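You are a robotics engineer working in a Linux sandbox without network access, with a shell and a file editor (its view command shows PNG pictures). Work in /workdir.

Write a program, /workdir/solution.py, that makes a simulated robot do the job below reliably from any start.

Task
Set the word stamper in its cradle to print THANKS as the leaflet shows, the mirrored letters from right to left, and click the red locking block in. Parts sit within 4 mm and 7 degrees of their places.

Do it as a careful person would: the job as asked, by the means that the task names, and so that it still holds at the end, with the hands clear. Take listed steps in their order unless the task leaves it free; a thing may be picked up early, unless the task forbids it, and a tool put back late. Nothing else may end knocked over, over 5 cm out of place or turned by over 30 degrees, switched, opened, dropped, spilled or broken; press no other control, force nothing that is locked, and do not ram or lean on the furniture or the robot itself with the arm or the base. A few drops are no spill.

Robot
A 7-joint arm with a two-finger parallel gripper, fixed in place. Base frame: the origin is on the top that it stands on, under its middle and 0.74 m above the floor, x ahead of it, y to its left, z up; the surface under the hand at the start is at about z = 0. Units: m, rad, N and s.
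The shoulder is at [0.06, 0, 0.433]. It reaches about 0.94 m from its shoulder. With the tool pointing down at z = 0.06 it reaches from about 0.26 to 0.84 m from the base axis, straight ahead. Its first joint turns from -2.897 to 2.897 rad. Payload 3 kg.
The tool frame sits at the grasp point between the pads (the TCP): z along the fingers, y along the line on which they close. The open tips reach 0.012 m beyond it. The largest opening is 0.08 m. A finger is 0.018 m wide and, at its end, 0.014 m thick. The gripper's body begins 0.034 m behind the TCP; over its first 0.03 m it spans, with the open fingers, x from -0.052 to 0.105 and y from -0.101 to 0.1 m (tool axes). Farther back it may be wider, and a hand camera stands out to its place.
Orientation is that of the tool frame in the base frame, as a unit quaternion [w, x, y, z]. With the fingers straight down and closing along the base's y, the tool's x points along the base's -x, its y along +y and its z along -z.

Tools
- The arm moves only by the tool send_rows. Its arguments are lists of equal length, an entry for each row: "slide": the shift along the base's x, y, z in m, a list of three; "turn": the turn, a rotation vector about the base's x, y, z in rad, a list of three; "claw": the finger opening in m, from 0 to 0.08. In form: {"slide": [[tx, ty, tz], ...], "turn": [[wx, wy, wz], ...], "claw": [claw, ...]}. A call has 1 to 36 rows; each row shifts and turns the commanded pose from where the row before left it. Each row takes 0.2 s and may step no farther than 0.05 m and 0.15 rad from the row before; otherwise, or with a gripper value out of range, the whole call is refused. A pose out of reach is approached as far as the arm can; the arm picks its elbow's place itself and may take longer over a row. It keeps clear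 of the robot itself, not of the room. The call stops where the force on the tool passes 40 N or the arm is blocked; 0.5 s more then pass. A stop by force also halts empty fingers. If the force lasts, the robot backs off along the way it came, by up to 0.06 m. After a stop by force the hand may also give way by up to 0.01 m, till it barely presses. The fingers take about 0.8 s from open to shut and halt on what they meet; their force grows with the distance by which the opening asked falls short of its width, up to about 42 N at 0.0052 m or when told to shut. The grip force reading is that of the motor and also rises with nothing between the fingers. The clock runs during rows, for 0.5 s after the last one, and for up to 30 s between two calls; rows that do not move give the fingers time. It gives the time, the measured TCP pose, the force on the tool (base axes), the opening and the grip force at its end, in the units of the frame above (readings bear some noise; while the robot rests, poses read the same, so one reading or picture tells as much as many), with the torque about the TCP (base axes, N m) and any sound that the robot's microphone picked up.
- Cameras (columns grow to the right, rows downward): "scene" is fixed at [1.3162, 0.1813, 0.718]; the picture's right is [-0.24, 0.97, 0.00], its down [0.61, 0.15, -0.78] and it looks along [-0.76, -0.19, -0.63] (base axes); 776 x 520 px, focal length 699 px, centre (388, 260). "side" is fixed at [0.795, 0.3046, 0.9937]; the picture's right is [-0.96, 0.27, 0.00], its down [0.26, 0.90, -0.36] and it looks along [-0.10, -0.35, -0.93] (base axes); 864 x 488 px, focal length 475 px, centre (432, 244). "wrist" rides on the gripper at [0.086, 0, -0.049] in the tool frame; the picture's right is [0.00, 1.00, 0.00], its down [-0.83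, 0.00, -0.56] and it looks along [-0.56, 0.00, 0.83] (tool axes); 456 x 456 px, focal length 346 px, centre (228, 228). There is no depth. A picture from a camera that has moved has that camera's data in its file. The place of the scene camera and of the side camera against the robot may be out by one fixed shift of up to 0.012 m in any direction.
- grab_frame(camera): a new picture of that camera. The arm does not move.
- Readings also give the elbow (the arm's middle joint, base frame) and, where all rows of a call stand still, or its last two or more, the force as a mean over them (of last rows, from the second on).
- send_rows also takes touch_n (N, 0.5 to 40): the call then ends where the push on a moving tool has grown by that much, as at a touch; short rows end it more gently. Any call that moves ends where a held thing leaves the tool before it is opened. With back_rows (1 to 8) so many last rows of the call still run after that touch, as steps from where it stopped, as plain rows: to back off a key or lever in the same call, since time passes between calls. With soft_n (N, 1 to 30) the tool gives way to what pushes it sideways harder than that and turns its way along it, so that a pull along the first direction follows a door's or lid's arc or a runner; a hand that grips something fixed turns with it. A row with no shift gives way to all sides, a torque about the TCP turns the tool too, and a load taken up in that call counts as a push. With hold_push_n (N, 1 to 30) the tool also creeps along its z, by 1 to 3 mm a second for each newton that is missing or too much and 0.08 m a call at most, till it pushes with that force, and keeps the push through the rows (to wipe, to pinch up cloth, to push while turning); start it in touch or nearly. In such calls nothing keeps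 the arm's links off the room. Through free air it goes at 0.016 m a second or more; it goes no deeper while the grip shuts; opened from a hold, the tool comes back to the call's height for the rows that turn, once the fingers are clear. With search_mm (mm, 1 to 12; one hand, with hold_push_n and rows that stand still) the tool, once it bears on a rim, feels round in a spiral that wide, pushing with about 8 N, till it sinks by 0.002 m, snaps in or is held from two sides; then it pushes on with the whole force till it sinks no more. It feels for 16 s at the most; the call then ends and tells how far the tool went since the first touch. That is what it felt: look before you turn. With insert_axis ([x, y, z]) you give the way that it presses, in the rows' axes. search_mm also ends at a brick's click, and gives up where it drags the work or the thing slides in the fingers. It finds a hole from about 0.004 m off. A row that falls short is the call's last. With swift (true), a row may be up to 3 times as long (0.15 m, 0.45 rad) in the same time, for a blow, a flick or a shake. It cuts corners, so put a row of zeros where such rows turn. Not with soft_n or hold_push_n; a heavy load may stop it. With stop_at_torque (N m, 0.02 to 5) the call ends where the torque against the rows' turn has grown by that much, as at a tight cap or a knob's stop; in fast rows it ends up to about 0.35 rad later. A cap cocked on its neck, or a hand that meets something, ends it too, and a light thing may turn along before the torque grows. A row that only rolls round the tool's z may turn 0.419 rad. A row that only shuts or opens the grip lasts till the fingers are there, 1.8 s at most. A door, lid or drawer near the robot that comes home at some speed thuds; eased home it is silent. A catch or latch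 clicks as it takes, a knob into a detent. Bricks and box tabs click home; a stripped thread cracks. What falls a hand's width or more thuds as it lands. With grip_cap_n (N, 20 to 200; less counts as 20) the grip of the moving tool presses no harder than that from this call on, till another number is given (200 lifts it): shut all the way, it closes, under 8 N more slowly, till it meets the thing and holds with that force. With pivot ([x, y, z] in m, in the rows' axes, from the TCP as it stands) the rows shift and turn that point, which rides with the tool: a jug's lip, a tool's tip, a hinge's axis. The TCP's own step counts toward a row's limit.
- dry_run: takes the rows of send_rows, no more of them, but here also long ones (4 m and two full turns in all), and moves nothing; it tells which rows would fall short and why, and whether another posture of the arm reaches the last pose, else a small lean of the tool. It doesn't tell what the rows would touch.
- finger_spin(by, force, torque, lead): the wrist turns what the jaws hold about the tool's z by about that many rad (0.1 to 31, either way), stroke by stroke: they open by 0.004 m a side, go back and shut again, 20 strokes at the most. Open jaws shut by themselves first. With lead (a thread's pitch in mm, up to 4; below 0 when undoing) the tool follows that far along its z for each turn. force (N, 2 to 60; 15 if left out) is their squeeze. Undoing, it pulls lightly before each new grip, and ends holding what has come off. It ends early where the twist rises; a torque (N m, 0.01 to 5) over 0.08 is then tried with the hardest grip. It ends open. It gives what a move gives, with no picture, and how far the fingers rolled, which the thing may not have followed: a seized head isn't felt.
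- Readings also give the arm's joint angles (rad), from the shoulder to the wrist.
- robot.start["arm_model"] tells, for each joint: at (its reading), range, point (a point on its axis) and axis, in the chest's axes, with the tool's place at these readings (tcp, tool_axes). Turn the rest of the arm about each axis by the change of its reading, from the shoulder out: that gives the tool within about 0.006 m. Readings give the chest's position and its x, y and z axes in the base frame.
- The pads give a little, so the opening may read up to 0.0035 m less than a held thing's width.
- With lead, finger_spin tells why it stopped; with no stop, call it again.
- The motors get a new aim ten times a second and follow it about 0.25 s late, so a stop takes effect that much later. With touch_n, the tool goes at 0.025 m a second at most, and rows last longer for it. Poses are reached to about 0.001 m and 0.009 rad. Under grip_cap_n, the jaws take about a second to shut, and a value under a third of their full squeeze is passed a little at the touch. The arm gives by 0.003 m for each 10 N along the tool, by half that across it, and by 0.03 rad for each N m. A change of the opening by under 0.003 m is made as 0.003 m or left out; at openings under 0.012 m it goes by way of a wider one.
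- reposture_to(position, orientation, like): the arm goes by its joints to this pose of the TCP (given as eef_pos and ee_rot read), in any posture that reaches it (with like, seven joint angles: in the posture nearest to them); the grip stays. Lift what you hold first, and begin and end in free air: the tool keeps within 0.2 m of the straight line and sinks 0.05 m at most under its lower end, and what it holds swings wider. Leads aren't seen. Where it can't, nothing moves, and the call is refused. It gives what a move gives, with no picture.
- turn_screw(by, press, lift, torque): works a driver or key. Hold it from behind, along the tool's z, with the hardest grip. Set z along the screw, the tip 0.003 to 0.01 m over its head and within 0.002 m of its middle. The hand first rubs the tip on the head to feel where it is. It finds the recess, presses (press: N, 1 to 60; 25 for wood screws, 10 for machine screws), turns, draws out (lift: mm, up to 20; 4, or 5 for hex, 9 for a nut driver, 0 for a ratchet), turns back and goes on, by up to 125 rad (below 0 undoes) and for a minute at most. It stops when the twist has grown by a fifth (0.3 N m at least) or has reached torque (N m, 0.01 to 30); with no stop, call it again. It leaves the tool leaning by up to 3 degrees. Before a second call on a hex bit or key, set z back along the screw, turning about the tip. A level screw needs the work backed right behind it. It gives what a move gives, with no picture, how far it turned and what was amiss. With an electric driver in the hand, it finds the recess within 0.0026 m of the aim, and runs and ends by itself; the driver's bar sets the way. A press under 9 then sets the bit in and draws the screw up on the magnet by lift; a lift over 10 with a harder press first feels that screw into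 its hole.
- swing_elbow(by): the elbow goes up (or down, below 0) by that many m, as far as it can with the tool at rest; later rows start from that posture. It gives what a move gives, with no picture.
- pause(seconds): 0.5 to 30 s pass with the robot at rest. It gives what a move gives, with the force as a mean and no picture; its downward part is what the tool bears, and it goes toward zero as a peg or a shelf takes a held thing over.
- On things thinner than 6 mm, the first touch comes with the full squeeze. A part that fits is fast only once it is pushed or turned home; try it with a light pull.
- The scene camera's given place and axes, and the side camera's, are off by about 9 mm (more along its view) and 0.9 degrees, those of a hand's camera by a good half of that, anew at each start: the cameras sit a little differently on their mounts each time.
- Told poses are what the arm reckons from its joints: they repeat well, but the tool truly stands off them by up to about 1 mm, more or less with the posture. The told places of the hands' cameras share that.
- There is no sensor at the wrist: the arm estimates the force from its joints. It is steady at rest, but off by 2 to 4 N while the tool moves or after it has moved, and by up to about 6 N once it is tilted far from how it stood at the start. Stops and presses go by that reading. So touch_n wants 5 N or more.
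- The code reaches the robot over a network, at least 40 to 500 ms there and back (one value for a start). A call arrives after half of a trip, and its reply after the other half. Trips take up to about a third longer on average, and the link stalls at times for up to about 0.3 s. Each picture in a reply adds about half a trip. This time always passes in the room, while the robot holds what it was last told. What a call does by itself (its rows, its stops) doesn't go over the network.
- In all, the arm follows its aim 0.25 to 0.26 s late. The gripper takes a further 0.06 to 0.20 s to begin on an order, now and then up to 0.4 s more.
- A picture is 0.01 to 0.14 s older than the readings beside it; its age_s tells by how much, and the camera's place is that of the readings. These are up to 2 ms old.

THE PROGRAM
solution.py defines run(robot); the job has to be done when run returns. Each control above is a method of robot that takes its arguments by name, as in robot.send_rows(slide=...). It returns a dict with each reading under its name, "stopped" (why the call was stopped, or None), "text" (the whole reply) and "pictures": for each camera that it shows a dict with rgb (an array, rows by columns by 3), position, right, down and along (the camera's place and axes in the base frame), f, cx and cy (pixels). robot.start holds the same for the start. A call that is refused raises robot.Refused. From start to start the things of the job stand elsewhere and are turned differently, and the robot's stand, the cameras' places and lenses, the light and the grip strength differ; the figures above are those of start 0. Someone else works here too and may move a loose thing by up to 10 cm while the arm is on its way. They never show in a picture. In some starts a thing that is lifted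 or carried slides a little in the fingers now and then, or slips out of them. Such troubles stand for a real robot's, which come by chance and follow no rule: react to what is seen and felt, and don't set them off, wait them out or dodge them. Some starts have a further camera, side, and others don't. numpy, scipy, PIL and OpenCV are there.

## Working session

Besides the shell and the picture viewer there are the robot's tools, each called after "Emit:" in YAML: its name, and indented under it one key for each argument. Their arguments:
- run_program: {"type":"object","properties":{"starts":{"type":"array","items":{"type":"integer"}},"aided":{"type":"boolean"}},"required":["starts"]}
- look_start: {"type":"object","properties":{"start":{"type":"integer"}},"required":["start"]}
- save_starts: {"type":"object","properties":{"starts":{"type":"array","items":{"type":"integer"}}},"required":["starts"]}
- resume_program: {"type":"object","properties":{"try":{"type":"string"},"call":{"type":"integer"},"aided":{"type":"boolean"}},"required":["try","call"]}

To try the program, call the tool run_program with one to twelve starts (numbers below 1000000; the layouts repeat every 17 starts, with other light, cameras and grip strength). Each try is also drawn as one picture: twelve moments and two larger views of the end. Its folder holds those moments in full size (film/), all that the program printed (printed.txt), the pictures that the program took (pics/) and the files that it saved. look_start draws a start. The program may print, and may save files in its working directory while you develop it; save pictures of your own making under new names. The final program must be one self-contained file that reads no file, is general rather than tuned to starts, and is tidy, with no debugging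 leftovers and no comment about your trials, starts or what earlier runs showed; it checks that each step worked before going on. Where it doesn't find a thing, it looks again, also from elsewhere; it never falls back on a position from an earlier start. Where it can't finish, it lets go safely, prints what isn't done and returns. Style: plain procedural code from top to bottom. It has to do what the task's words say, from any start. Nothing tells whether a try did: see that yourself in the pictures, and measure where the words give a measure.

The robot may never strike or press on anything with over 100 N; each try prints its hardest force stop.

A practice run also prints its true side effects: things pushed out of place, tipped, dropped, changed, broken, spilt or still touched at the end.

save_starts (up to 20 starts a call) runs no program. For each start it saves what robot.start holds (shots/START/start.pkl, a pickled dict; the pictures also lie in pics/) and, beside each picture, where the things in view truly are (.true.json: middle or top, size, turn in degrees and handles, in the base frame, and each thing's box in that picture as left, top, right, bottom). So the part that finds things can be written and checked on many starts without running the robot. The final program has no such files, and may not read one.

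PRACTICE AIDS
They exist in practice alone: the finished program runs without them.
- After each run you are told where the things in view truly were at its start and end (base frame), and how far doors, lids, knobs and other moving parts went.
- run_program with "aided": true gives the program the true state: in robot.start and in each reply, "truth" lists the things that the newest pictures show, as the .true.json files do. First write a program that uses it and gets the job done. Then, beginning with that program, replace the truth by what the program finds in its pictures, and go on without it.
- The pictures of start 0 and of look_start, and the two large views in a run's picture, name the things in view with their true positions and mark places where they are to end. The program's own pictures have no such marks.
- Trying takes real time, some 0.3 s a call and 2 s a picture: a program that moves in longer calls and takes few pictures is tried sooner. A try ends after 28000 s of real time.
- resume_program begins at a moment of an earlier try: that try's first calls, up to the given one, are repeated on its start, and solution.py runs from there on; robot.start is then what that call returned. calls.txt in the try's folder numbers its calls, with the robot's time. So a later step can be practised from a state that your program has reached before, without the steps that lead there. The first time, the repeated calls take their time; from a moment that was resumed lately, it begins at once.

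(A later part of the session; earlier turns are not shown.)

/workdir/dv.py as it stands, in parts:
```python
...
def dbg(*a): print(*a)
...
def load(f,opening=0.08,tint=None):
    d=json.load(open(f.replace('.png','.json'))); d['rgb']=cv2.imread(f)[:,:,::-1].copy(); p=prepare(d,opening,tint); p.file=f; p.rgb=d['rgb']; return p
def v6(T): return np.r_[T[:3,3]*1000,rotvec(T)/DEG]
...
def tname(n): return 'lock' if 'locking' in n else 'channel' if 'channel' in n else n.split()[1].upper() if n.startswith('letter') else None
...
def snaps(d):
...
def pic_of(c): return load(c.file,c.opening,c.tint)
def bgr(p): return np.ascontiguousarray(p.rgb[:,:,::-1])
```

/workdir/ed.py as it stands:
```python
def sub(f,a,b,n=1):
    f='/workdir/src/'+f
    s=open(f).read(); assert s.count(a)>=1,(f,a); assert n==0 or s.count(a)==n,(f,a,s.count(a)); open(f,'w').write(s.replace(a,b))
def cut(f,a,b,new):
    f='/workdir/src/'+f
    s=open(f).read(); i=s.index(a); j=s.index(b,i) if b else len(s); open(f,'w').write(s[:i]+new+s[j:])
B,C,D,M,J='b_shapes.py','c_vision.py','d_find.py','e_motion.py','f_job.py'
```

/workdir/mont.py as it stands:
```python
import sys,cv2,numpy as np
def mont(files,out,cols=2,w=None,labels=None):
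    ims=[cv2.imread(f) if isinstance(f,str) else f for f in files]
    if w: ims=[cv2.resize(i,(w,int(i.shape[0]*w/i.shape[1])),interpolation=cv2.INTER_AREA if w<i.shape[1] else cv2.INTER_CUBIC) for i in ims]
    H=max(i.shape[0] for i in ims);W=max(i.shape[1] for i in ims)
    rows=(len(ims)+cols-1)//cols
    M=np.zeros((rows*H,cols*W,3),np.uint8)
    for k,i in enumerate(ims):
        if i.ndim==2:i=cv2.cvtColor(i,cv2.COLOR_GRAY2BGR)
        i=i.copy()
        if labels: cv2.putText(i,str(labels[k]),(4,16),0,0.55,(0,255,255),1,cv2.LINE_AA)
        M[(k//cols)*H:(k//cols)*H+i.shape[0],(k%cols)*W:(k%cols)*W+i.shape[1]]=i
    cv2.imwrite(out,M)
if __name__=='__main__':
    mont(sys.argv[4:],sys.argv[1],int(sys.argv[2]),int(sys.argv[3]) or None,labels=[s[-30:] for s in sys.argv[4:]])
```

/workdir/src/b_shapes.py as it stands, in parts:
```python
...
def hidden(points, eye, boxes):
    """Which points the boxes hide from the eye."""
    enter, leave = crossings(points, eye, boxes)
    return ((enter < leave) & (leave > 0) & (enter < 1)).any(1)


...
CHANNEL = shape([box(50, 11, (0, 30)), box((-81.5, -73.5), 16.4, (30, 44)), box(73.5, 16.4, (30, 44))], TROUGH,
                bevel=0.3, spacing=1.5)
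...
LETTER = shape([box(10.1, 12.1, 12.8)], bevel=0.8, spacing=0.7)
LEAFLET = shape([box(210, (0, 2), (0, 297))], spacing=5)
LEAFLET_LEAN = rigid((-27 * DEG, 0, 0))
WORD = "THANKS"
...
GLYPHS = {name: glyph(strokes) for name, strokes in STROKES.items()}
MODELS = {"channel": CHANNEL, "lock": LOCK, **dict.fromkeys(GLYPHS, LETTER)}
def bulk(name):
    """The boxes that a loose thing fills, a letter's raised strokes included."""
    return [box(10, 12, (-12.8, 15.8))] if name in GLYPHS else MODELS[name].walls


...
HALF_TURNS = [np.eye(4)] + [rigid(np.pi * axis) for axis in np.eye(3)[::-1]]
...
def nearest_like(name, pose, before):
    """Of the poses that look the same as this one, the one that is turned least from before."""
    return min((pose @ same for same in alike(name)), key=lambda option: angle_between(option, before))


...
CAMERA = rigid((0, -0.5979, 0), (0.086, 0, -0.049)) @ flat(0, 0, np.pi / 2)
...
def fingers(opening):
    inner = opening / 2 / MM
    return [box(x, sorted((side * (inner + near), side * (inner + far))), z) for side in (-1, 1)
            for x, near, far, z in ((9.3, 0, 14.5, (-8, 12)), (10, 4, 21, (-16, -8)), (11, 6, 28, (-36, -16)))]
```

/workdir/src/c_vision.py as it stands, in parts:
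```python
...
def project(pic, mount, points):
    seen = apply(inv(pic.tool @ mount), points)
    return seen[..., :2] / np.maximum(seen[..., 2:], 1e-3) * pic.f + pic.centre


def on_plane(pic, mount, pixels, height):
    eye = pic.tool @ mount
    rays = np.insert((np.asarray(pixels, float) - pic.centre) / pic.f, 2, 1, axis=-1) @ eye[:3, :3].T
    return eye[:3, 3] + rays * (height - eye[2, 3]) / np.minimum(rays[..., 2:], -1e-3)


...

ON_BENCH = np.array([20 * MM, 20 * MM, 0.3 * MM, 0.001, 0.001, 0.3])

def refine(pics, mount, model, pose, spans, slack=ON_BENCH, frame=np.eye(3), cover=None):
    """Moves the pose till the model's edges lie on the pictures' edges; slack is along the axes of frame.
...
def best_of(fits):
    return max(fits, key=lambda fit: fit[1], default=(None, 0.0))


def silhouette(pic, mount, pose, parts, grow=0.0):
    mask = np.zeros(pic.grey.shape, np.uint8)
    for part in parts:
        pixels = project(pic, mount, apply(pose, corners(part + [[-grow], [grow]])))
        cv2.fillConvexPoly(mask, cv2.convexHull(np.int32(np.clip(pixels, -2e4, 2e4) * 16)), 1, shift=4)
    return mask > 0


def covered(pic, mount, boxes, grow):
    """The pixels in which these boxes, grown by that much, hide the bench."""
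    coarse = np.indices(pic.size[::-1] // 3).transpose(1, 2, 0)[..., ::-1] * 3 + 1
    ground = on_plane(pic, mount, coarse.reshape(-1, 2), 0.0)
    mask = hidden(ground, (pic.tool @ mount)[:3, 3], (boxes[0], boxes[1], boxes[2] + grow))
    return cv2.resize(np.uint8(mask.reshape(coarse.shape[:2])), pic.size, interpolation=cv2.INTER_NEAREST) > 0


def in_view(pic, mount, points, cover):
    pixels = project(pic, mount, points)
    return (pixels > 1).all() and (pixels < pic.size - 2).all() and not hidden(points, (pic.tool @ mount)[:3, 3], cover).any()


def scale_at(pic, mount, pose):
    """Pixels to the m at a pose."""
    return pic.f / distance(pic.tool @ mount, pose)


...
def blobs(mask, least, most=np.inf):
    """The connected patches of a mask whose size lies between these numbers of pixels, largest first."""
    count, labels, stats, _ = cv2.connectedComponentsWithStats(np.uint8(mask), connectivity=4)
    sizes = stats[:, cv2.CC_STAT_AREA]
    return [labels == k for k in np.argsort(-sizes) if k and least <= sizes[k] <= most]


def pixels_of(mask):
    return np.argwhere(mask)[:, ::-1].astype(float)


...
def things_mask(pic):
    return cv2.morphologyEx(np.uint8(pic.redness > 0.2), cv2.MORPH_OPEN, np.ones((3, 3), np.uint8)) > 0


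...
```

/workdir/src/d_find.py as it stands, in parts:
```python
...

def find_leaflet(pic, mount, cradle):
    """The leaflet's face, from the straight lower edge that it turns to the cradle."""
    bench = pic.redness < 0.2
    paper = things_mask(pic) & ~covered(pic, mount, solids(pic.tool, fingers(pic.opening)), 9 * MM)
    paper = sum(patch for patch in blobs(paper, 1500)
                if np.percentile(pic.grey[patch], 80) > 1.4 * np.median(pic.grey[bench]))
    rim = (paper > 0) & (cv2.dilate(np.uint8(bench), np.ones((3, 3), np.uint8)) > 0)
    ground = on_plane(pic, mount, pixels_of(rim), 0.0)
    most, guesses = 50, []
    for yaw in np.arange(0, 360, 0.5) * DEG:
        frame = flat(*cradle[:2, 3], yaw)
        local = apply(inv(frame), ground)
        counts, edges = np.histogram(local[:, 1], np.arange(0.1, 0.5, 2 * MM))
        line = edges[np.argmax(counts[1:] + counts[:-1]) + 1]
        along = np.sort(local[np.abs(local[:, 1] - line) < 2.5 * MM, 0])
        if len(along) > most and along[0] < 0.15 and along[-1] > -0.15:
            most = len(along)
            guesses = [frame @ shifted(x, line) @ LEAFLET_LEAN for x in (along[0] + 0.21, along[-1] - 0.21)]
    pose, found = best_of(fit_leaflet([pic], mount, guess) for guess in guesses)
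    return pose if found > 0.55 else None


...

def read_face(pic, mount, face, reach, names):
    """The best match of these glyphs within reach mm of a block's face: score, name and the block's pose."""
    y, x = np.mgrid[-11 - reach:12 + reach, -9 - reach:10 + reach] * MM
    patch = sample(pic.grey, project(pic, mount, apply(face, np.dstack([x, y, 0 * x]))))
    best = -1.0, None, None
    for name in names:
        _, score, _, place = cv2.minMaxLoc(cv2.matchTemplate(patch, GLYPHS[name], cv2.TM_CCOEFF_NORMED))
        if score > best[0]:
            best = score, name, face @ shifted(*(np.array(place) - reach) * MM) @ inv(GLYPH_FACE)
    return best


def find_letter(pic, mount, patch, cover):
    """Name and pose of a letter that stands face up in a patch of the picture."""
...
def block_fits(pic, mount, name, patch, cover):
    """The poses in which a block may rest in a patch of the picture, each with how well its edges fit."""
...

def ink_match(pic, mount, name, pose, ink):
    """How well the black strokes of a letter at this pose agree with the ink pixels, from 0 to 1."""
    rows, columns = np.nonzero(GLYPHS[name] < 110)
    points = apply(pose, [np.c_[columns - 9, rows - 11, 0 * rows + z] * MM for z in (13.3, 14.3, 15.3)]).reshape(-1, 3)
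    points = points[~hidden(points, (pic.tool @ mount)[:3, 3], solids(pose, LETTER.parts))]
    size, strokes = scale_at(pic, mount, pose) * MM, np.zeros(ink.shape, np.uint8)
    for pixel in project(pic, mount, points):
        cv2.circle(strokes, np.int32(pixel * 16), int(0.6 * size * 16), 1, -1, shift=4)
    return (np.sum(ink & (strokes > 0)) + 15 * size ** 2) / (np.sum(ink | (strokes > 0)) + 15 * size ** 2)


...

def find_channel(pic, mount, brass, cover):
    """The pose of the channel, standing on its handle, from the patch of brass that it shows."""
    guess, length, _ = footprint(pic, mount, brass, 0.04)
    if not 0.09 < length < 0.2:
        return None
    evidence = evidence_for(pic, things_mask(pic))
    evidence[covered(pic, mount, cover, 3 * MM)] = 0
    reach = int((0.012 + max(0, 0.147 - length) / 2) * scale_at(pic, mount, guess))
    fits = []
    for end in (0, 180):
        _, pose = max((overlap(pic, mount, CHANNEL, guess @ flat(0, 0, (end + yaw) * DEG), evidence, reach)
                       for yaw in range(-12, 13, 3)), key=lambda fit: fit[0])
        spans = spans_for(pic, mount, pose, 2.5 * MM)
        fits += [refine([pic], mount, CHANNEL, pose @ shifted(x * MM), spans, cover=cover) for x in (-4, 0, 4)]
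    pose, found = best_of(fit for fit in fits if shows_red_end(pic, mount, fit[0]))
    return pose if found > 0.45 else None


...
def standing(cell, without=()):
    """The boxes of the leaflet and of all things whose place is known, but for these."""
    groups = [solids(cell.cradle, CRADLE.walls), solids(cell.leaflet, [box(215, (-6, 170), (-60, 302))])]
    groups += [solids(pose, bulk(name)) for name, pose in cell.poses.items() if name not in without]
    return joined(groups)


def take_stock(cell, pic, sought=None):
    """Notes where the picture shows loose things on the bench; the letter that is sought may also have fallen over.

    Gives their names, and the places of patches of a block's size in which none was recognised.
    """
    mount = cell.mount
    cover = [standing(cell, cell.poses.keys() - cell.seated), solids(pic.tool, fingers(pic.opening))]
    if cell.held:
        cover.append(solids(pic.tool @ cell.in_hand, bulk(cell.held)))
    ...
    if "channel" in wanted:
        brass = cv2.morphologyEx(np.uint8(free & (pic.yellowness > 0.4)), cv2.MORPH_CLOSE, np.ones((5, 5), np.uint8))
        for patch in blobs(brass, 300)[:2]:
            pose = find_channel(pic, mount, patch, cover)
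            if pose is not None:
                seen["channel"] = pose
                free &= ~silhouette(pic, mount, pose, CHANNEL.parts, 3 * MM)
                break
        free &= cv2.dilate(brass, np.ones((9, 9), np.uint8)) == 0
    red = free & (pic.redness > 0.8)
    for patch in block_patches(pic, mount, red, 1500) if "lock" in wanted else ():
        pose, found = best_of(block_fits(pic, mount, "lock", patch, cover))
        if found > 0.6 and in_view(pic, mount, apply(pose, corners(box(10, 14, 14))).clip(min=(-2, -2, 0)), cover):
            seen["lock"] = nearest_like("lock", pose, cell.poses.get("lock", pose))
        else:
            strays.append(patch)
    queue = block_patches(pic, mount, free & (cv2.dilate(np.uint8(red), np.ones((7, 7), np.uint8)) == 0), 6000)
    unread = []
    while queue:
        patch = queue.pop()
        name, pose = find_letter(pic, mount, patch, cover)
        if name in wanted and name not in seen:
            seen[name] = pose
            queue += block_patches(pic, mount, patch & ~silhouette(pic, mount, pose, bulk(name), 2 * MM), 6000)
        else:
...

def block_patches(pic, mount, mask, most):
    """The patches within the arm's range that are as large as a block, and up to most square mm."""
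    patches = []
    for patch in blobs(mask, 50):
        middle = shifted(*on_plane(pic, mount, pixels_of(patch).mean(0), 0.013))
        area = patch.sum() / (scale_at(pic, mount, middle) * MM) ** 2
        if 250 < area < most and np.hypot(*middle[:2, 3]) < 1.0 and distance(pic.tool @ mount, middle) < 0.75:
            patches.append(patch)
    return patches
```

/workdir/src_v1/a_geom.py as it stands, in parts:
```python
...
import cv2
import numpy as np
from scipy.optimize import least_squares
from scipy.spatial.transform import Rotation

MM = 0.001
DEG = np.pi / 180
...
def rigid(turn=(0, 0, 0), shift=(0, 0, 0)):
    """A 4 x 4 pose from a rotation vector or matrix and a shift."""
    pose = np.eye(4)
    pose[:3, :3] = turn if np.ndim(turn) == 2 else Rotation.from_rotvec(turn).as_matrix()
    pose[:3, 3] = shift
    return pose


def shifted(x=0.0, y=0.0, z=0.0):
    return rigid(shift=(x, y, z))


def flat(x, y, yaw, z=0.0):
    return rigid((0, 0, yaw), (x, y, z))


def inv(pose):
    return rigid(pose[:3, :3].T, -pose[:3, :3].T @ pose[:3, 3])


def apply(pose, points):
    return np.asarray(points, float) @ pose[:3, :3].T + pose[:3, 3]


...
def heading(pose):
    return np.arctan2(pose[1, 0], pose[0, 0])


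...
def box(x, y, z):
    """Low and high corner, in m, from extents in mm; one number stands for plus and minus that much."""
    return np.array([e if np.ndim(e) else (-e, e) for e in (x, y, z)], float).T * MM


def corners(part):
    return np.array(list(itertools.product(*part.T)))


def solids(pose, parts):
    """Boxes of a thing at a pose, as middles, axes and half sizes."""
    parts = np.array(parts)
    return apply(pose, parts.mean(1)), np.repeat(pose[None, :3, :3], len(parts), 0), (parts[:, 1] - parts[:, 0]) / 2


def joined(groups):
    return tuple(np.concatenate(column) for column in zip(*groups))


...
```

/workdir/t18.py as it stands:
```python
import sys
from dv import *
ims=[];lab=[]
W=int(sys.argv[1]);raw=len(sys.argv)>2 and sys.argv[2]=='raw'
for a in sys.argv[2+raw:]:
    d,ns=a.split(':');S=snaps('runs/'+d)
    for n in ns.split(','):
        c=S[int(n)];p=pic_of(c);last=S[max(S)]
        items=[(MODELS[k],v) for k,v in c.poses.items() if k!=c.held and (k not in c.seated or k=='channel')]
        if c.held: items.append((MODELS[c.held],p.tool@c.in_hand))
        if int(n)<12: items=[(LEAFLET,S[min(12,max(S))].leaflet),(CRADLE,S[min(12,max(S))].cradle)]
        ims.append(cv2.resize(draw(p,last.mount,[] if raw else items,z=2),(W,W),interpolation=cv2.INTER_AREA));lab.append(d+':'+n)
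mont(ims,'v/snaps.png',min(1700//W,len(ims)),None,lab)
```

```bash
cd /workdir; cat > t22.py <<'E'
from dv import *
exec(open('src/f_job.py').read())
import os
for s in sorted(map(int,os.listdir('shots'))):
    T={}
    for f in glob.glob(f'shots/{s}/**/*.true.json',recursive=True):
        j=json.load(open(f)); j=j['things'] if isinstance(j,dict) and 'things' in j else j
        for t in j: T[t['name']]=t
    out=f'{s}: '
    for n,t in T.items():
        k=tname(n)
        if k in ('channel','lock') or k in list(WORD) or 'cradle' in n:
            c=t['centre'];r=np.hypot(c[0]-.06,c[1]);b=np.degrees(np.arctan2(c[1],c[0]-.06))
            out+=f"{(k or 'cr')[:2]} {r:.2f}"+(f"/{(t['yaw']-b+180)%360-180:.0f} " if k in('channel',None) else ' ')
    print(out)
E
python t22.py; cat runs/013_start10/printed.txt | head; tail -3 runs/013_start10/log.txt
```

```text
0: ch 0.62/-179 T 0.46 H 0.58 A 0.80 N 0.52 K 0.51 S 0.44 lo 0.74 
1: ch 0.75/159 T 0.47 H 0.44 A 0.74 N 0.43 K 0.30 S 0.34 lo 0.60 
2: ch 0.69/45 T 0.40 H 0.51 A 0.72 N 0.31 K 0.45 S 0.42 lo 0.67 cr 0.56/-180 
3: ch 0.73/164 T 0.30 H 0.40 A 0.69 N 0.43 K 0.50 S 0.54 lo 0.53 cr 0.54/174 
4: ch 0.68/-152 T 0.37 H 0.45 A 0.74 N 0.48 K 0.48 S 0.56 lo 0.71 cr 0.59/-176 
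5: ch 0.82/-29 T 0.45 H 0.50 A 0.74 N 0.33 K 0.55 S 0.63 lo 0.74 cr 0.61/-175 
6: ch 0.73/89 T 0.49 H 0.52 A 0.74 N 0.43 K 0.38 S 0.60 lo 0.76 cr 0.60/-171 
7: ch 0.67/83 T 0.58 H 0.47 A 0.70 N 0.27 K 0.42 S 0.54 lo 0.73 cr 0.57/-166 
8: ch 0.80/-132 T 0.39 H 0.41 A 0.71 N 0.45 K 0.50 S 0.59 lo 0.69 cr 0.55/-170 
9: ch 0.76/170 T 0.41 H 0.56 A 0.76 N 0.36 K 0.47 S 0.50 lo 0.82 
10: ch 0.84/-77 T 0.42 H 0.39 A 0.69 N 0.36 K 0.45 S 0.59 lo 0.74 cr 0.57/-170 
11: ch 0.63/-152 T 0.39 H 0.35 A 0.62 N 0.27 K 0.35 S 0.47 lo 0.52 cr 0.50/-169 
12: ch 0.77/-170 T 0.50 H 0.46 A 0.78 N 0.38 K 0.47 S 0.57 lo 0.66 cr 0.59/-176 
13: ch 0.83/-48 T 0.56 H 0.64 A 0.74 N 0.52 K 0.38 S 0.58 lo 0.64 cr 0.59/-176 
14: ch 0.76/98 T 0.54 H 0.67 A 0.64 N 0.44 K 0.53 S 0.46 lo 0.72 cr 0.61/179 
16: ch 0.74/134 T 0.47 H 0.39 A 0.72 N 0.37 K 0.40 S 0.61 lo 0.62 cr 0.57/-166 
Not done: the hand finds no way to the channel
[8] elbow [-0.017, 0.646, 0.557, 2.138, -0.834, 0.408, -2.559] 38.0
[8]    -> [0.33, 0.553, 0.232, 2.183, -0.396, 0.291, -2.854] 39.5 [-0.3 -0.2 -0.1  0.  -0.1  0.1] None
[11] mount [ 1.   4.8 -4.9 -0.4 -0.1 -0.1] cradle [ 527.9  322.2    0.7    0.1   -0.2 -134.9] 11 0.2013057635800816
```

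```bash
cd /workdir; cat > t23.py <<'E'
import sys,re
from dv import *
for d in sys.argv[1:]:
    S=snaps('runs/'+d);print(d,[l.split()[3] for l in open('runs/'+d+'/log.txt') if l.split()[1]=='grip' and l.split()[2] in WORD])
    for l in open('runs/'+d+'/log.txt'):
        w=l.split()
        if w[1]=='grip' and w[2]=='lock':
            n=int(w[0][1:-1]);c=S[n];t=[t for t in c.truth if tname(t['name'])=='lock']
            if n>125: break
            p=pic_of(c);y=p.tool[:3,1];t=t[0] if t else {}
            print('  ',n,w[3],w[4],'lean',round(np.degrees(np.arccos(-p.tool[2,2]))),'tilt',t.get('tilt'),'z',t.get('centre')[2],'yaw-rel',round((t.get('yaw')-np.degrees(np.arctan2(y[1],y[0])))%180,1),t.get('size'))
E
python t23.py 013_start1 013_start4 013_start7 013_start9 011_start0 010_start2
```

```text
013_start1 ['0.02', '0.0234', '0.0234', '0.0234', '0.0234', '0.0234', '0.0234']
   59 0.0223 29.3 lean 0 tilt 90 z 0.008 yaw-rel 179.7 [0.016, 0.024, 0.023]
   63 0.0231 29.2 lean 48 tilt 90 z 0.008 yaw-rel 89.7 [0.016, 0.024, 0.023]
   67 0.0232 28.9 lean 0 tilt 180 z 0.012 yaw-rel 89.0 [0.016, 0.024, 0.023]
   73 0.0153 28.9 lean 48 tilt 180 z 0.012 yaw-rel 0.9 [0.016, 0.024, 0.023]
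   77 0.0227 29.4 lean 0 tilt 90 z 0.012 yaw-rel 89.5 [0.016, 0.024, 0.023]
   81 0.0153 29.1 lean 48 tilt 90 z 0.012 yaw-rel 0.2 [0.016, 0.024, 0.023]
   85 0.0232 28.9 lean 0 tilt 0 z 0.012 yaw-rel 90.7 [0.016, 0.024, 0.023]
013_start4 ['0.0231', '0.0231', '0.0231', '0.0193', '0.0231', '0.0233', '0.0231', '0.0193', '0.0231']
   67 0.0231 29.9 lean 0 tilt 90 z 0.008 yaw-rel 90.2 [0.016, 0.024, 0.023]
   69 0.0231 30.0 lean 0 tilt 90 z 0.008 yaw-rel 89.7 [0.016, 0.024, 0.023]
   73 0.0231 29.8 lean 32 tilt 90 z 0.008 yaw-rel 90.0 [0.016, 0.024, 0.023]Traceback (most recent call last):
  File "/workdir/t23.py", line 11, in <module>
    print('  ',n,w[3],w[4],'lean',round(np.degrees(np.arccos(-p.tool[2,2]))),'tilt',t.get('tilt'),'z',t.get('centre')[2],'yaw-rel',round((t.get('yaw')-np.degrees(np.arctan2(y[1],y[0])))%180,1),t.get('size'))
                                                                                                      ~~~~~~~~~~~~~~~^^^
TypeError: 'NoneType' object is not subscriptable
```

```bash
cd /workdir; sed -i "s/t.get('centre')\[2\]/t.get('centre',[0,0,0])[2]/; s/t.get('yaw')-/t.get('yaw',0)-/; s/,t.get('size'))/)/" t23.py; python t23.py 013_start4 013_start7 013_start9 011_start0 010_start2
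```

```text
013_start4 ['0.0231', '0.0231', '0.0231', '0.0193', '0.0231', '0.0233', '0.0231', '0.0193', '0.0231']
   67 0.0231 29.9 lean 0 tilt 90 z 0.008 yaw-rel 90.2
   69 0.0231 30.0 lean 0 tilt 90 z 0.008 yaw-rel 89.7
   73 0.0231 29.8 lean 32 tilt 90 z 0.008 yaw-rel 90.0
   77 0.0231 30.0 lean 0 tilt None z 0 yaw-rel 173.0
   83 0.0153 30.3 lean 48 tilt None z 0 yaw-rel 169.5
   87 0.0227 30.4 lean 0 tilt 90 z 0.012 yaw-rel 90.0
   89 0.0223 29.7 lean 0 tilt 90 z 0.012 yaw-rel 89.5
   91 0.0153 30.2 lean 32 tilt 90 z 0.012 yaw-rel 0.0
   95 0.0223 30.2 lean 0 tilt 90 z 0.012 yaw-rel 89.5
   97 0.0153 30.3 lean 48 tilt 90 z 0.012 yaw-rel 179.6
   101 0.0231 30.0 lean 0 tilt 0 z 0.012 yaw-rel 90.3
   105 0.0231 30.3 lean 10 tilt 90 z 0.012 yaw-rel 90.3
   109 0.0223 29.7 lean 0 tilt 90 z 0.012 yaw-rel 90.3
   111 0.0153 30.2 lean 48 tilt 90 z 0.012 yaw-rel 0.1
   115 0.0231 30.0 lean 0 tilt 180 z 0.012 yaw-rel 90.2
   121 0.0153 30.2 lean 48 tilt 180 z 0.012 yaw-rel 0.2
   125 0.0227 29.8 lean 0 tilt 90 z 0.012 yaw-rel 89.7
013_start7 ['0.0194', '0.0232', '0.0194', '0.0233', '0.0234', '0.024', '0.0234', '0.0232', '0.0232']
   67 0.0222 28.2 lean 0 tilt 90 z 0.008 yaw-rel 179.6
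   69 0.0222 28.4 lean 0 tilt 90 z 0.008 yaw-rel 0.2
   73 0.0232 27.8 lean 48 tilt 90 z 0.008 yaw-rel 90.2
   77 0.0232 28.3 lean 0 tilt None z 0 yaw-rel 131.4
   91 0.0232 28.1 lean 0 tilt None z 0 yaw-rel 132.1
   105 0.0232 28.2 lean 0 tilt 180 z 0.012 yaw-rel 90.0
   119 0.0232 27.6 lean 0 tilt 180 z 0.012 yaw-rel 90.4
   125 0.0154 28.1 lean 48 tilt None z 0 yaw-rel 39.3
013_start9 ['0.0234', '0.0234', '0.02', '0.0234', '0.0234', '0.0234', '0.0234']
   58 0.0223 29.8 lean 30 tilt 90 z 0.008 yaw-rel 0.6
   62 0.0232 30.1 lean 32 tilt 90 z 0.008 yaw-rel 89.8
   66 0.0232 30.2 lean 0 tilt 0 z 0.012 yaw-rel 89.3
011_start0 ['0.0232', '0.0232', '0.024', '0.023', '0.0195', '0.0232', '0.0232', '0.0232']
   54 0.023 42.1 lean 0 tilt 90 z 0.008 yaw-rel 89.2
   57 0.023 41.8 lean 32 tilt 90 z 0.008 yaw-rel 90.2
   60 0.023 42.3 lean 0 tilt 0 z 0.012 yaw-rel 90.6
010_start2 ['0.023', '0.023', '0.0192', '0.023', '0.023', '0.0231', '0.0231', '0.0231']
   59 0.0231 42.7 lean 32 tilt 90 z 0.008 yaw-rel 90.4
   62 0.023 42.6 lean 0 tilt 0 z 0.012 yaw-rel 88.7
```

```bash
cd /workdir; python - <<'E'
from ed import *
sub('a_geom.py','''def inv(pose):
    return rigid(pose[:3, :3].T, -pose[:3, :3].T @ pose[:3, 3])


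''','')
sub('a_geom.py','import numpy as np\n','import numpy as np\nfrom numpy.linalg import inv\n')
cut(D,'    paper = sum(patch for patch in blobs(paper, 1500)','    rim = ','''    white = 1.5 * np.median(pic.grey[bench])
    paper = sum(patch for patch in blobs(paper, 1500) if np.median(pic.redness[patch]) < 0.38
                and np.percentile(pic.grey[patch], 80) > max(white, 1.25 * np.percentile(pic.grey[patch], 20)))
''')
E
cat > t24.py <<'E'
import sys
from dv import *
for d in sys.argv[1:]:
    S=snaps('runs/'+d);out=d[4:]+': '
    for n,c in S.items():
        if c.held and not S[n-1].held and n<120:
            p=pic_of(c);sl=np.array([.3*MM,.8*MM,.3*MM,.002,.002,.01])
            pose,f=refine([p],c.mount,MODELS[c.held],p.tool@c.in_hand,(4,3,2,2),sl,p.tool[:3,:3])
            e=v6(inv(p.tool)@pose@inv(c.in_hand))
            out+=f"{c.held[:2]} {e[1]:.1f}/{e[5]:.1f}({f*10:.0f}) "
    print(out)
E
python t24.py 013_start{1,4,5,7,9}
cat > t25.py <<'E'
from dv import *
for d in sorted(glob.glob('runs/0*')):
    if not glob.glob(d+'/snaps.jsonl'): continue
    S=snaps(d)
    if max(S)<11: continue
    c=S[max(S)];tl=[t for s in S.values() for t in (s.truth or []) if 'leaflet' in t['name']][:1]
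    out=d[5:]
    for n in (1,2,3):
        L=find_leaflet(pic_of(S[n]),CAMERA,c.cradle)
        out+=' None' if L is None else f" {(apply(L,(0,0,.1485))-tl[0]['centre'])[:2]*1000}"
    print(out)
E
python t25.py
```

```text
start1: ch 0.5/-0.1(8) T 0.4/-0.1(8) T 0.5/-0.0(8) H 0.5/-0.0(8) A 0.2/-0.0(7) N 0.3/0.0(7) K 0.3/-0.0(7) S 0.3/0.0(6) lo 0.1/-0.0(8) lo 0.4/-0.0(7) lo 0.4/-0.0(6) lo 0.5/0.0(9) lo -0.0/-0.1(9) lo 0.2/0.0(8) lo 0.4/-0.1(7) 
start4: ch 0.4/0.1(7) T 0.3/0.1(6) H 0.3/0.0(7) A 0.1/-0.0(7) N 0.3/0.0(8) N 0.3/0.0(6) K 0.3/0.0(6) K 0.2/0.0(6) S 0.3/0.0(7) S 0.2/0.0(6) lo 0.0/-0.0(5) lo -0.0/0.0(9) lo 0.3/-0.1(6) lo 0.1/0.0(8) lo 0.1/0.0(7) lo 0.2/0.0(4) lo 0.3/-0.0(6) lo 0.5/0.0(6) lo 0.2/-0.0(4) lo 0.4/-0.0(5) 
start5: ch 0.2/-0.5(7) ch 0.4/-0.2(9) T 0.2/-0.0(7) H 0.2/-0.0(6) H 0.2/0.0(6) H 0.2/-0.0(5) A 0.3/-0.0(6) N 0.4/-0.0(8) N 0.3/-0.0(7) K 0.2/0.0(6) 
start7: ch -0.8/0.1(7) T -0.9/0.1(8) T -0.8/-0.0(7) H -0.8/0.1(9) H -0.7/-0.0(7) A -0.8/-0.0(7) N -0.8/0.0(7) N -0.7/0.0(7) K -0.6/0.1(6) S -0.7/-0.0(7) lo -0.8/0.2(9) lo -0.7/-0.0(6) lo -0.4/0.1(7) lo -0.5/-0.0(7) lo -0.5/0.0(7) 
start9: ch 0.2/-0.0(9) T 0.1/-0.0(7) H 0.2/0.0(7) A 0.3/-0.1(8) A 0.3/0.0(6) N 0.3/0.0(6) K 0.0/-0.0(6) S 0.0/-0.0(7) lo 0.3/-0.0(8) lo 0.0/0.1(8) lo 0.2/-0.0(6) 
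009_start2 [-20.17  30.85] [-19.07  27.16] [-15.23  30.94]
010_start2 [-20.15  30.88] [-19.05  27.18] [-15.13  30.93]
011_start0 [-4.35 26.6 ] None [-4.52 22.97]
011_start3 [ 4.41 24.44] [ 5.75 23.5 ] [77.62  9.06]
011_start4 [-1.11 17.43] [ 2.18 23.42] [30.81 22.01]
012_start3 [ 4.36 24.5 ] [ 5.67 23.37] [78.62  8.88]
012_start4 [-1.05 17.37] [ 2.15 24.3 ] [27.67 22.18]
013_start1 [-22.    17.44] None [-67.35 -23.78]
013_start10 [-24.38  16.07] [-23.7   16.66] [-4.89 32.62]
013_start4 [-1.05 17.37] [ 1.92 23.66] [28.94 22.12]
013_start5 [-22.86   8.28] None [-22.84  14.02]
013_start7 [29.34 18.56] None None
013_start9 [ 2.24 32.79] None [ 2.66 30.96]
```

```bash
cd /workdir; python t18.py 400 013_start5:13,14,15,16 013_start9:71 013_start1:39,33,25; sed -n 8,30p runs/013_start5/log.txt | cut -c1-150; grep -A14 '^\[71\]' runs/013_start9/log.txt | head -8
```

```text
[13] grip channel 0.0328 40.8 [-1.3, 0.9, 3.1] [-0.1  0.3  0.2 -0.1  0.1  0.1]
[15] hold channel 0.62 [ 0.   0.1  0.1  0.  -0.  -0. ]
[15]    slid? 0.63 [ 0.1  0.1  0.1  0.  -0.1 -0. ]
[15] seat cradle 0.0 [0. 0. 0. 0. 0. 0.]
[16] hold channel 0.61 [ 0.   0.1  0.  -0.1 -0.  -0.1]
[16]    slid? 0.62 [-0.5  0.3  1.3  0.1  0.8 -0.2]
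[16] plan channel [ 0.95  0.62  0.04 -0.    0.    0.01] 0.046799999999999994 False
[17]    line [ 0.2 -0.5  0.  -0.   0.3  0.1]
[18] track channel 0.78 [0.3 0.  0.1 0.  0.  0.1]
[18] track channel 0.74 [-0.1 -0.  -0.   0.   0.  -0. ]
[18] grip channel 0.0326 41.2 [2.2, -0.6, 2.0] [-0.4 -0.   0.4  0.3 -0.2  0.1]
[20] hold channel 0.85 [-0.  -0.   0.2 -0.   0.2 -0. ]
[20] seat cradle 0.56 [ 0.6  0.2  0.  -0.  -0.  -0. ]
[20]    line [ 0.3 -0.1  0.8  0.  -0.4  0. ]
[21] hold channel 0.85 [ 0.  -0.   0.1 -0.   0.2 -0. ]
[21] seat cradle 0.81 [-0.2  0.2  0.  -0.  -0.   0. ]
[21]    line [ 0.3  0.2  0.   0.  -0.4  0. ]
[21] down True [ 0.3 -0.1  2.6  0.2 -0.4 -0.2] [-1.4, 0.4, 0.4]
[21] home True [-0.  -0.4  0.6  0.   0.1 -0. ] [0.3, 1.0, 2.8]
[22] seat channel 0.7 [-0.4  1.2 -0.4 -0.1 -0.1  0.1]
[22]    seated channel True [-0.4  0.8  0.1 -0.   0.   0. ]
[22] plan T [ 0.6   0.45  0.02  0.    0.   -1.47] 0.0322 False
[22] elbow [1.215, 0.6, -0.456, 2.407, 0.958, 0.309, 0.77] 120.4
[71] seat channel 0.92 [-0.6  0.2 -0.2 -0.  -0.   0.2]
[71]    seated channel True [ 1.4  0.3 -0.1 -0.   0.  -0.1]
[71]    check T 0.99 T 0.87
[71]    seated T True [-0.2 -0.2  0.3  0.2 -0.  -0.1]
[71]    check H 0.96 H 0.55
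[71]    seated H False [ 1.7 -0.4  0.6  0.5  0.6 -0.1]
[71]    check A 0.88 A 0.91
[71]    seated A True [ 0.2 -0.4  0.3  0.6  0.7 -0.2]
```

View /workdir/v/snaps.png

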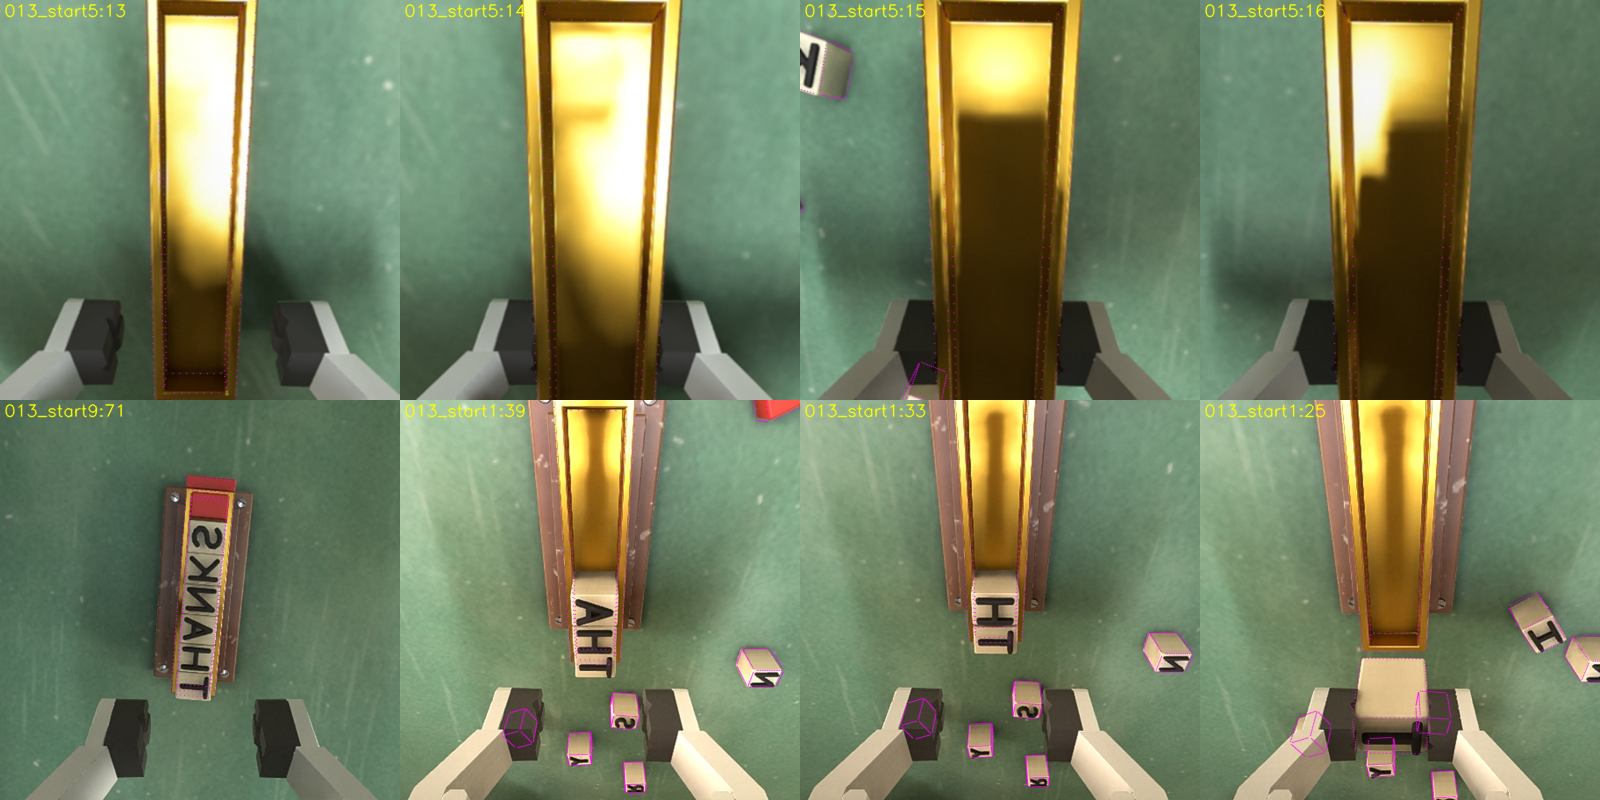

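```bash
cd /workdir; cp -r src src_v2; python - <<'E'
from ed import *
sub(C,'ON_BENCH = np.array([20 * MM, 20 * MM, 0.3 * MM, 0.001, 0.001, 0.3])','ON_BENCH = np.array([20 * MM, 20 * MM, 0.05 * MM, 0.001, 0.001, 0.3])')
cut(D,'def find_leaflet','def read_face','''def leaflet_guesses(pic, mount, cradle):
    """Where the leaflet's face may be, from the straight lower edge that the printed paper turns to the cradle."""
    bench = pic.redness < 0.2
    paper = things_mask(pic) & ~covered(pic, mount, solids(pic.tool, fingers(pic.opening)), 9 * MM)
    white = 1.5 * np.median(pic.grey[bench])
    paper = sum(patch for patch in blobs(paper, 1500) if np.median(pic.redness[patch]) < 0.38
                and np.percentile(pic.grey[patch], 80) > max(white, 1.25 * np.percentile(pic.grey[patch], 20)))
    ground = on_plane(pic, mount, pixels_of((paper > 0) & grown(bench, 1)), 0.0)
    most, guesses = 50, []
    for yaw in np.arange(0, 360, 0.5) * DEG:
        frame = flat(*cradle[:2, 3], yaw)
        local = apply(inv(frame), ground)
        counts, edges = np.histogram(local[:, 1], np.arange(0.1, 0.5, 2 * MM))
        line = edges[np.argmax(counts[1:] + counts[:-1]) + 1]
        along = np.sort(local[np.abs(local[:, 1] - line) < 2.5 * MM, 0])
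        if len(along) > most and along[0] < 0.15 and along[-1] > -0.15:
            most = len(along)
            guesses = [frame @ shifted(x, line) @ LEAFLET_LEAN for x in (along[0] + 0.21, along[-1] - 0.21)]
    return guesses


def find_leaflet(pics, mount, cradle):
    slack = np.array([20 * MM, 20 * MM, 1 * MM, 0.002, 0.002, 0.05])
    pose, found = best_of(refine(pics, mount, LEAFLET, guess, (12, 8, 6, 4, 3, 2), slack)
                          for pic in pics for guess in leaflet_guesses(pic, mount, cradle))
    dbg('leaflet', round(found, 2))
    return pose if found > 0.35 else None


''')
sub(C,'''def pixels_of(mask):''','''def grown(mask, pixels):
    return cv2.dilate(np.uint8(mask), np.ones((2 * pixels + 1,) * 2, np.uint8)) > 0


def pixels_of(mask):''')
sub(D,'free &= cv2.dilate(brass, np.ones((9, 9), np.uint8)) == 0','free &= ~grown(brass, 4)')
sub(D,'free & (cv2.dilate(np.uint8(red), np.ones((7, 7), np.uint8)) == 0)','free & ~grown(red, 3)')
E
cat > t25.py <<'E'
from dv import *
for d in sorted(glob.glob('runs/0*')):
    if not glob.glob(d+'/snaps.jsonl'): continue
    S=snaps(d)
    if max(S)<11: continue
    c=S[max(S)];tl=[t for s in S.values() for t in (s.truth or []) if 'leaflet' in t['name']][:1]
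    out=d[5:]
    for m in (CAMERA,c.mount):
        L=find_leaflet([pic_of(S[n]) for n in (1,2,3)],m,c.cradle)
        out+=' None' if L is None else f" {apply(inv(flat(*L[:2,3],heading(L))),tl[0]['centre'])[:2]*1000}"
    print(out)
E
python t25.py | paste - - -
```

```text
leaflet 0.61	leaflet 0.77	009_start2 [  7.14 100.  ] [ 0.73 93.71]
leaflet 0.6	leaflet 0.82	010_start2 [  7.16 100.  ] [ 0.41 94.12]
leaflet 0.66	leaflet 0.87	011_start0 [-4.51 92.3 ] [ 0.4  92.55]
leaflet 0.76	leaflet 0.95	011_start3 [ 0.64 90.76] [ 0.12 94.16]
leaflet 0.88	leaflet 0.8	011_start4 [ 0.68 91.1 ] [-0.28 93.53]
leaflet 0.75	leaflet 0.96	012_start3 [ 0.59 90.69] [-0.2  93.91]
leaflet 0.9	leaflet 0.83	012_start4 [ 0.55 91.05] [-0.28 93.66]
leaflet 0.74	leaflet 0.9	013_start1 [ 1.75 95.94] [ 2.17 93.79]
leaflet 0.85	leaflet 0.85	013_start10 [-6.58 95.34] [-6.58 95.34]
leaflet 0.9	leaflet 0.83	013_start4 [ 0.57 91.05] [-0.29 93.68]
leaflet 0.55	leaflet 0.93	013_start5 [-1.61 90.73] [ 2.17 94.19]
leaflet 0.81	leaflet 0.89	013_start7 [  6.89 101.08] [-1.37 92.79]
leaflet 0.84	leaflet 0.94	013_start9 [ 0.94 98.72] [-0.35 93.74]
```

```bash
cd /workdir; python - <<'E'
from ed import *
sub(D,'return pose if found > 0.35 else None','return pose if found > 0.4 else None')
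cut(D,'def ink_match','def find_channel','''def ink_in(pic, patch):
    """The black pixels in and round a patch."""
    light = min(np.median(pic.grey[grown(patch, 12) & ~patch]), np.percentile(pic.grey[patch], 70))
    return grown(patch, 2) & (pic.grey < 0.55 * light) & (pic.redness > 0.1)


def ink_match(views, mount, name, pose):
    """How well the black strokes of a letter at this pose agree with the ink in (picture, ink) pairs, from 0 to 1."""
    rows, columns = np.nonzero(GLYPHS[name] < 110)
    points = apply(pose, [np.c_[columns - 9, rows - 11, 0 * rows + z] * MM for z in (13.3, 14.3, 15.3)]).reshape(-1, 3)
    both = either = 15.0
    for pic, ink in views:
        size, strokes = scale_at(pic, mount, pose) * MM, np.zeros(ink.shape, np.uint8)
        for pixel in project(pic, mount, points[~hidden(points, (pic.tool @ mount)[:3, 3], solids(pose, LETTER.parts))]):
            cv2.circle(strokes, np.int32(pixel * 16), int(0.6 * size * 16), 1, -1, shift=4)
        both += np.sum(ink & (strokes > 0)) / size ** 2
        either += np.sum(ink | (strokes > 0)) / size ** 2
    return both / either


def find_fallen(views, mount, name, cover):
    """The pose of a letter that lies on a side or on its head, from (picture, patch) pairs, or None."""
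    inks = [(pic, ink_in(pic, patch)) for pic, patch in views]
    guesses = [pose for (pic, patch), (_, ink) in zip(views, inks)
               for pose, found in block_fits(pic, mount, name, patch & ~ink, cover) if found > 0.4]
    fits = [refine([pic for pic, _ in views], mount, LETTER, guess, (4, 3, 2, 2), cover=cover) for guess in guesses]
    pose, score = best_of((pose @ turn, found + ink_match(inks, mount, name, pose @ turn)) for pose, found in fits
                          for turn in HALF_TURNS if found > 0.45 and (pose @ turn)[2, 2] < 0.5)
    dbg('fallen', name, len(views), round(score, 2), pose is not None and (v6(pose), pose[:3, 2]))
    return pose if score > 0.95 else None


''')
cut(D,'def take_stock','def block_patches','''def cover_in(cell, pic):
    """The boxes that may hide the bench in a picture: the fixed and the seated things, the fingers and their load."""
    cover = [standing(cell, cell.poses.keys() - cell.seated), solids(pic.tool, fingers(pic.opening))]
    if cell.held:
        cover.append(solids(pic.tool @ cell.in_hand, bulk(cell.held)))
    return joined(cover)


def take_stock(cell, pic):
    """Notes where the picture shows loose things on the bench.

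    Gives their names, and the place and patch of all that is as large as a block but was not recognised.
    """
    mount, cover = cell.mount, cover_in(cell, pic)
    free = things_mask(pic) & ~covered(pic, mount, cover, 3 * MM)
    wanted = set(MODELS) - cell.seated - {cell.held}
    seen, strays = {}, []
    if "channel" in wanted:
        brass = cv2.morphologyEx(np.uint8(free & (pic.yellowness > 0.4)), cv2.MORPH_CLOSE, np.ones((5, 5), np.uint8))
        for patch in blobs(brass, 300)[:2]:
            pose = find_channel(pic, mount, patch, cover)
            if pose is not None:
                seen["channel"] = pose
                free &= ~silhouette(pic, mount, pose, CHANNEL.parts, 3 * MM)
                break
        free &= ~grown(brass, 4)
    red = free & (pic.redness > 0.8)
    for patch in block_patches(pic, mount, red, 1500) if "lock" in wanted else ():
        pose, found = best_of(block_fits(pic, mount, "lock", patch, cover))
        if found > 0.6 and in_view(pic, mount, apply(pose, corners(box(10, 14, 14))).clip(min=(-2, -2, 0)), cover):
            seen["lock"] = nearest_like("lock", pose, cell.poses.get("lock", pose))
        else:
            strays.append(patch)
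    queue = block_patches(pic, mount, free & ~grown(red, 3), 6000)
    while queue:
        patch = queue.pop()
        name, pose = find_letter(pic, mount, patch, cover)
        if name in wanted and name not in seen:
            seen[name] = pose
            queue += block_patches(pic, mount, patch & ~silhouette(pic, mount, pose, bulk(name), 2 * MM), 6000)
        else:
            strays.append(patch)
    cell.poses.update(seen)
    return set(seen), [(on_plane(pic, mount, pixels_of(patch).mean(0), 0.013), patch) for patch in strays]


''')
E
cat > t26.py <<'E'
import sys
from dv import *
d,name,ns=sys.argv[1].split(':');S=snaps('runs/'+d);views=[];ims=[]
for n in map(int,ns.split(',')):
    c=S[n];p=pic_of(c);t=[t for t in c.truth if tname(t['name'])==name][0];c.held=None
    seen,st=take_stock(c,p)
    st=[s for s in st if np.linalg.norm(s[0]-t['centre'])<.025]
    if not st: print(n,'no patch');continue
    views.append((p,st[0][1]));ink=ink_in(p,st[0][1]);im=bgr(p).copy();im2=im.copy();im2[ink]=(255,0,255)
    u=project(p,c.mount,np.array(t['centre']));r=int(28*scale_at(p,c.mount,shifted(*t['centre']))*MM)
    ims+=[cv2.resize(cv2.getRectSubPix(i,(2*r,2*r),tuple(map(float,u))),(160,160)) for i in (im,im2)]
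    find_fallen(views[-1:],c.mount,name,cover_in(c,p))
print(t['centre'],t['yaw'],t['tilt'])
find_fallen(views,c.mount,name,cover_in(c,p))
mont(ims,'v/f.png',10,None,['']*len(ims))
E
grep -n 'fallen' runs/013_start5/log.txt | cut -c1-120 | head -8; python t26.py 013_start5:K:67,68,69; python t26.py 013_start5:H:33,34,35
```

```text
62:[33] fallen H 1.26 (array([510.3, 207.1,  10.1,  75.4, -65.1,  75.4]), array([ 0.146, -0.989, -0.   ]))
154:[67] fallen K 1.12 (array([512.6, 282.5,  10.1,  -2.2, -90. ,  -2.2]), array([-0.999,  0.049,  0.   ]))
164:[71] fallen K 1.17 (array([512.8, 283. ,  10.1,  -3.5, -90. ,  -3.5]), array([-0.997,  0.077,  0.   ]))
175:[75] fallen K 1.11 (array([512.2, 283.7,  10.1,  -2.1, -90. ,  -2.1]), array([-0.999,  0.048,  0.   ]))
185:[79] fallen K 1.12 (array([513.7, 283.8,  10.1,  -3.6, -89.9,  -3.6]), array([-0.997,  0.08 , -0.   ]))
196:[83] fallen K 1.11 (array([513.1, 284.1,  10.1,  -2. , -90. ,  -2. ]), array([-0.999,  0.045,  0.   ]))
208:[87] fallen K 1.12 (array([513.9, 283.7,  10.1,  -2. , -90. ,  -2. ]), array([-0.999,  0.045,  0.   ]))
218:[91] fallen K 1.13 (array([ 514.9,  283.9,   10.1, -124.7,    5.4,  124.7]), array([-0.996,  0.087, -0.   ]))
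fallen K 1 1.04 (array([512.61, 282.55,  10.  ,  -2.21, -89.98,  -2.21]), array([-1.  ,  0.05,  0.  ]))
fallen K 1 1.02 (array([ 512.16,  283.99,   10.01, -124.69,    5.49,  124.69]), array([-1.  ,  0.09,  0.  ]))
fallen K 1 0.98 (array([ 511.7 ,  284.41,   10.  , -124.74,    5.39,  124.74]), array([-1.  ,  0.09,  0.  ]))
[0.512, 0.283, 0.01] -172.0 90
fallen K 3 0.8 (array([511.88, 280.31,  11.99, -70.99, -66.56,  66.55]), array([-1.  ,  0.06,  0.  ]))
fallen H 1 1.38 (array([510.36, 207.13,  10.  ,  75.52, -65.04,  75.52]), array([ 0.15, -0.99, -0.  ]))
fallen H 1 1.36 (array([509.78, 209.57,  10.01,  63.11,  73.02, -63.1 ]), array([ 0.14, -0.99, -0.  ]))
fallen H 1 1.38 (array([509.88, 209.57,  10.03,  74.86, -65.5 ,  74.86]), array([ 0.13, -0.99,  0.  ]))
[0.511, 0.205, 0.01] -82.0 90
fallen H 3 1.18 (array([510.2 , 207.64,  10.04,  74.93, -65.46,  74.93]), array([ 0.13, -0.99,  0.  ]))
```

```bash
cd /workdir; python t26.py 013_start5:K:66,67,68,69,70,71 | tail -2
```

```text
[0.512, 0.283, 0.01] 175.0 90
fallen K 6 0.82 (array([ 512.37,  283.72,   10.03, -123.14,    8.6 ,  123.13]), array([-0.99,  0.14, -0.  ]))
```

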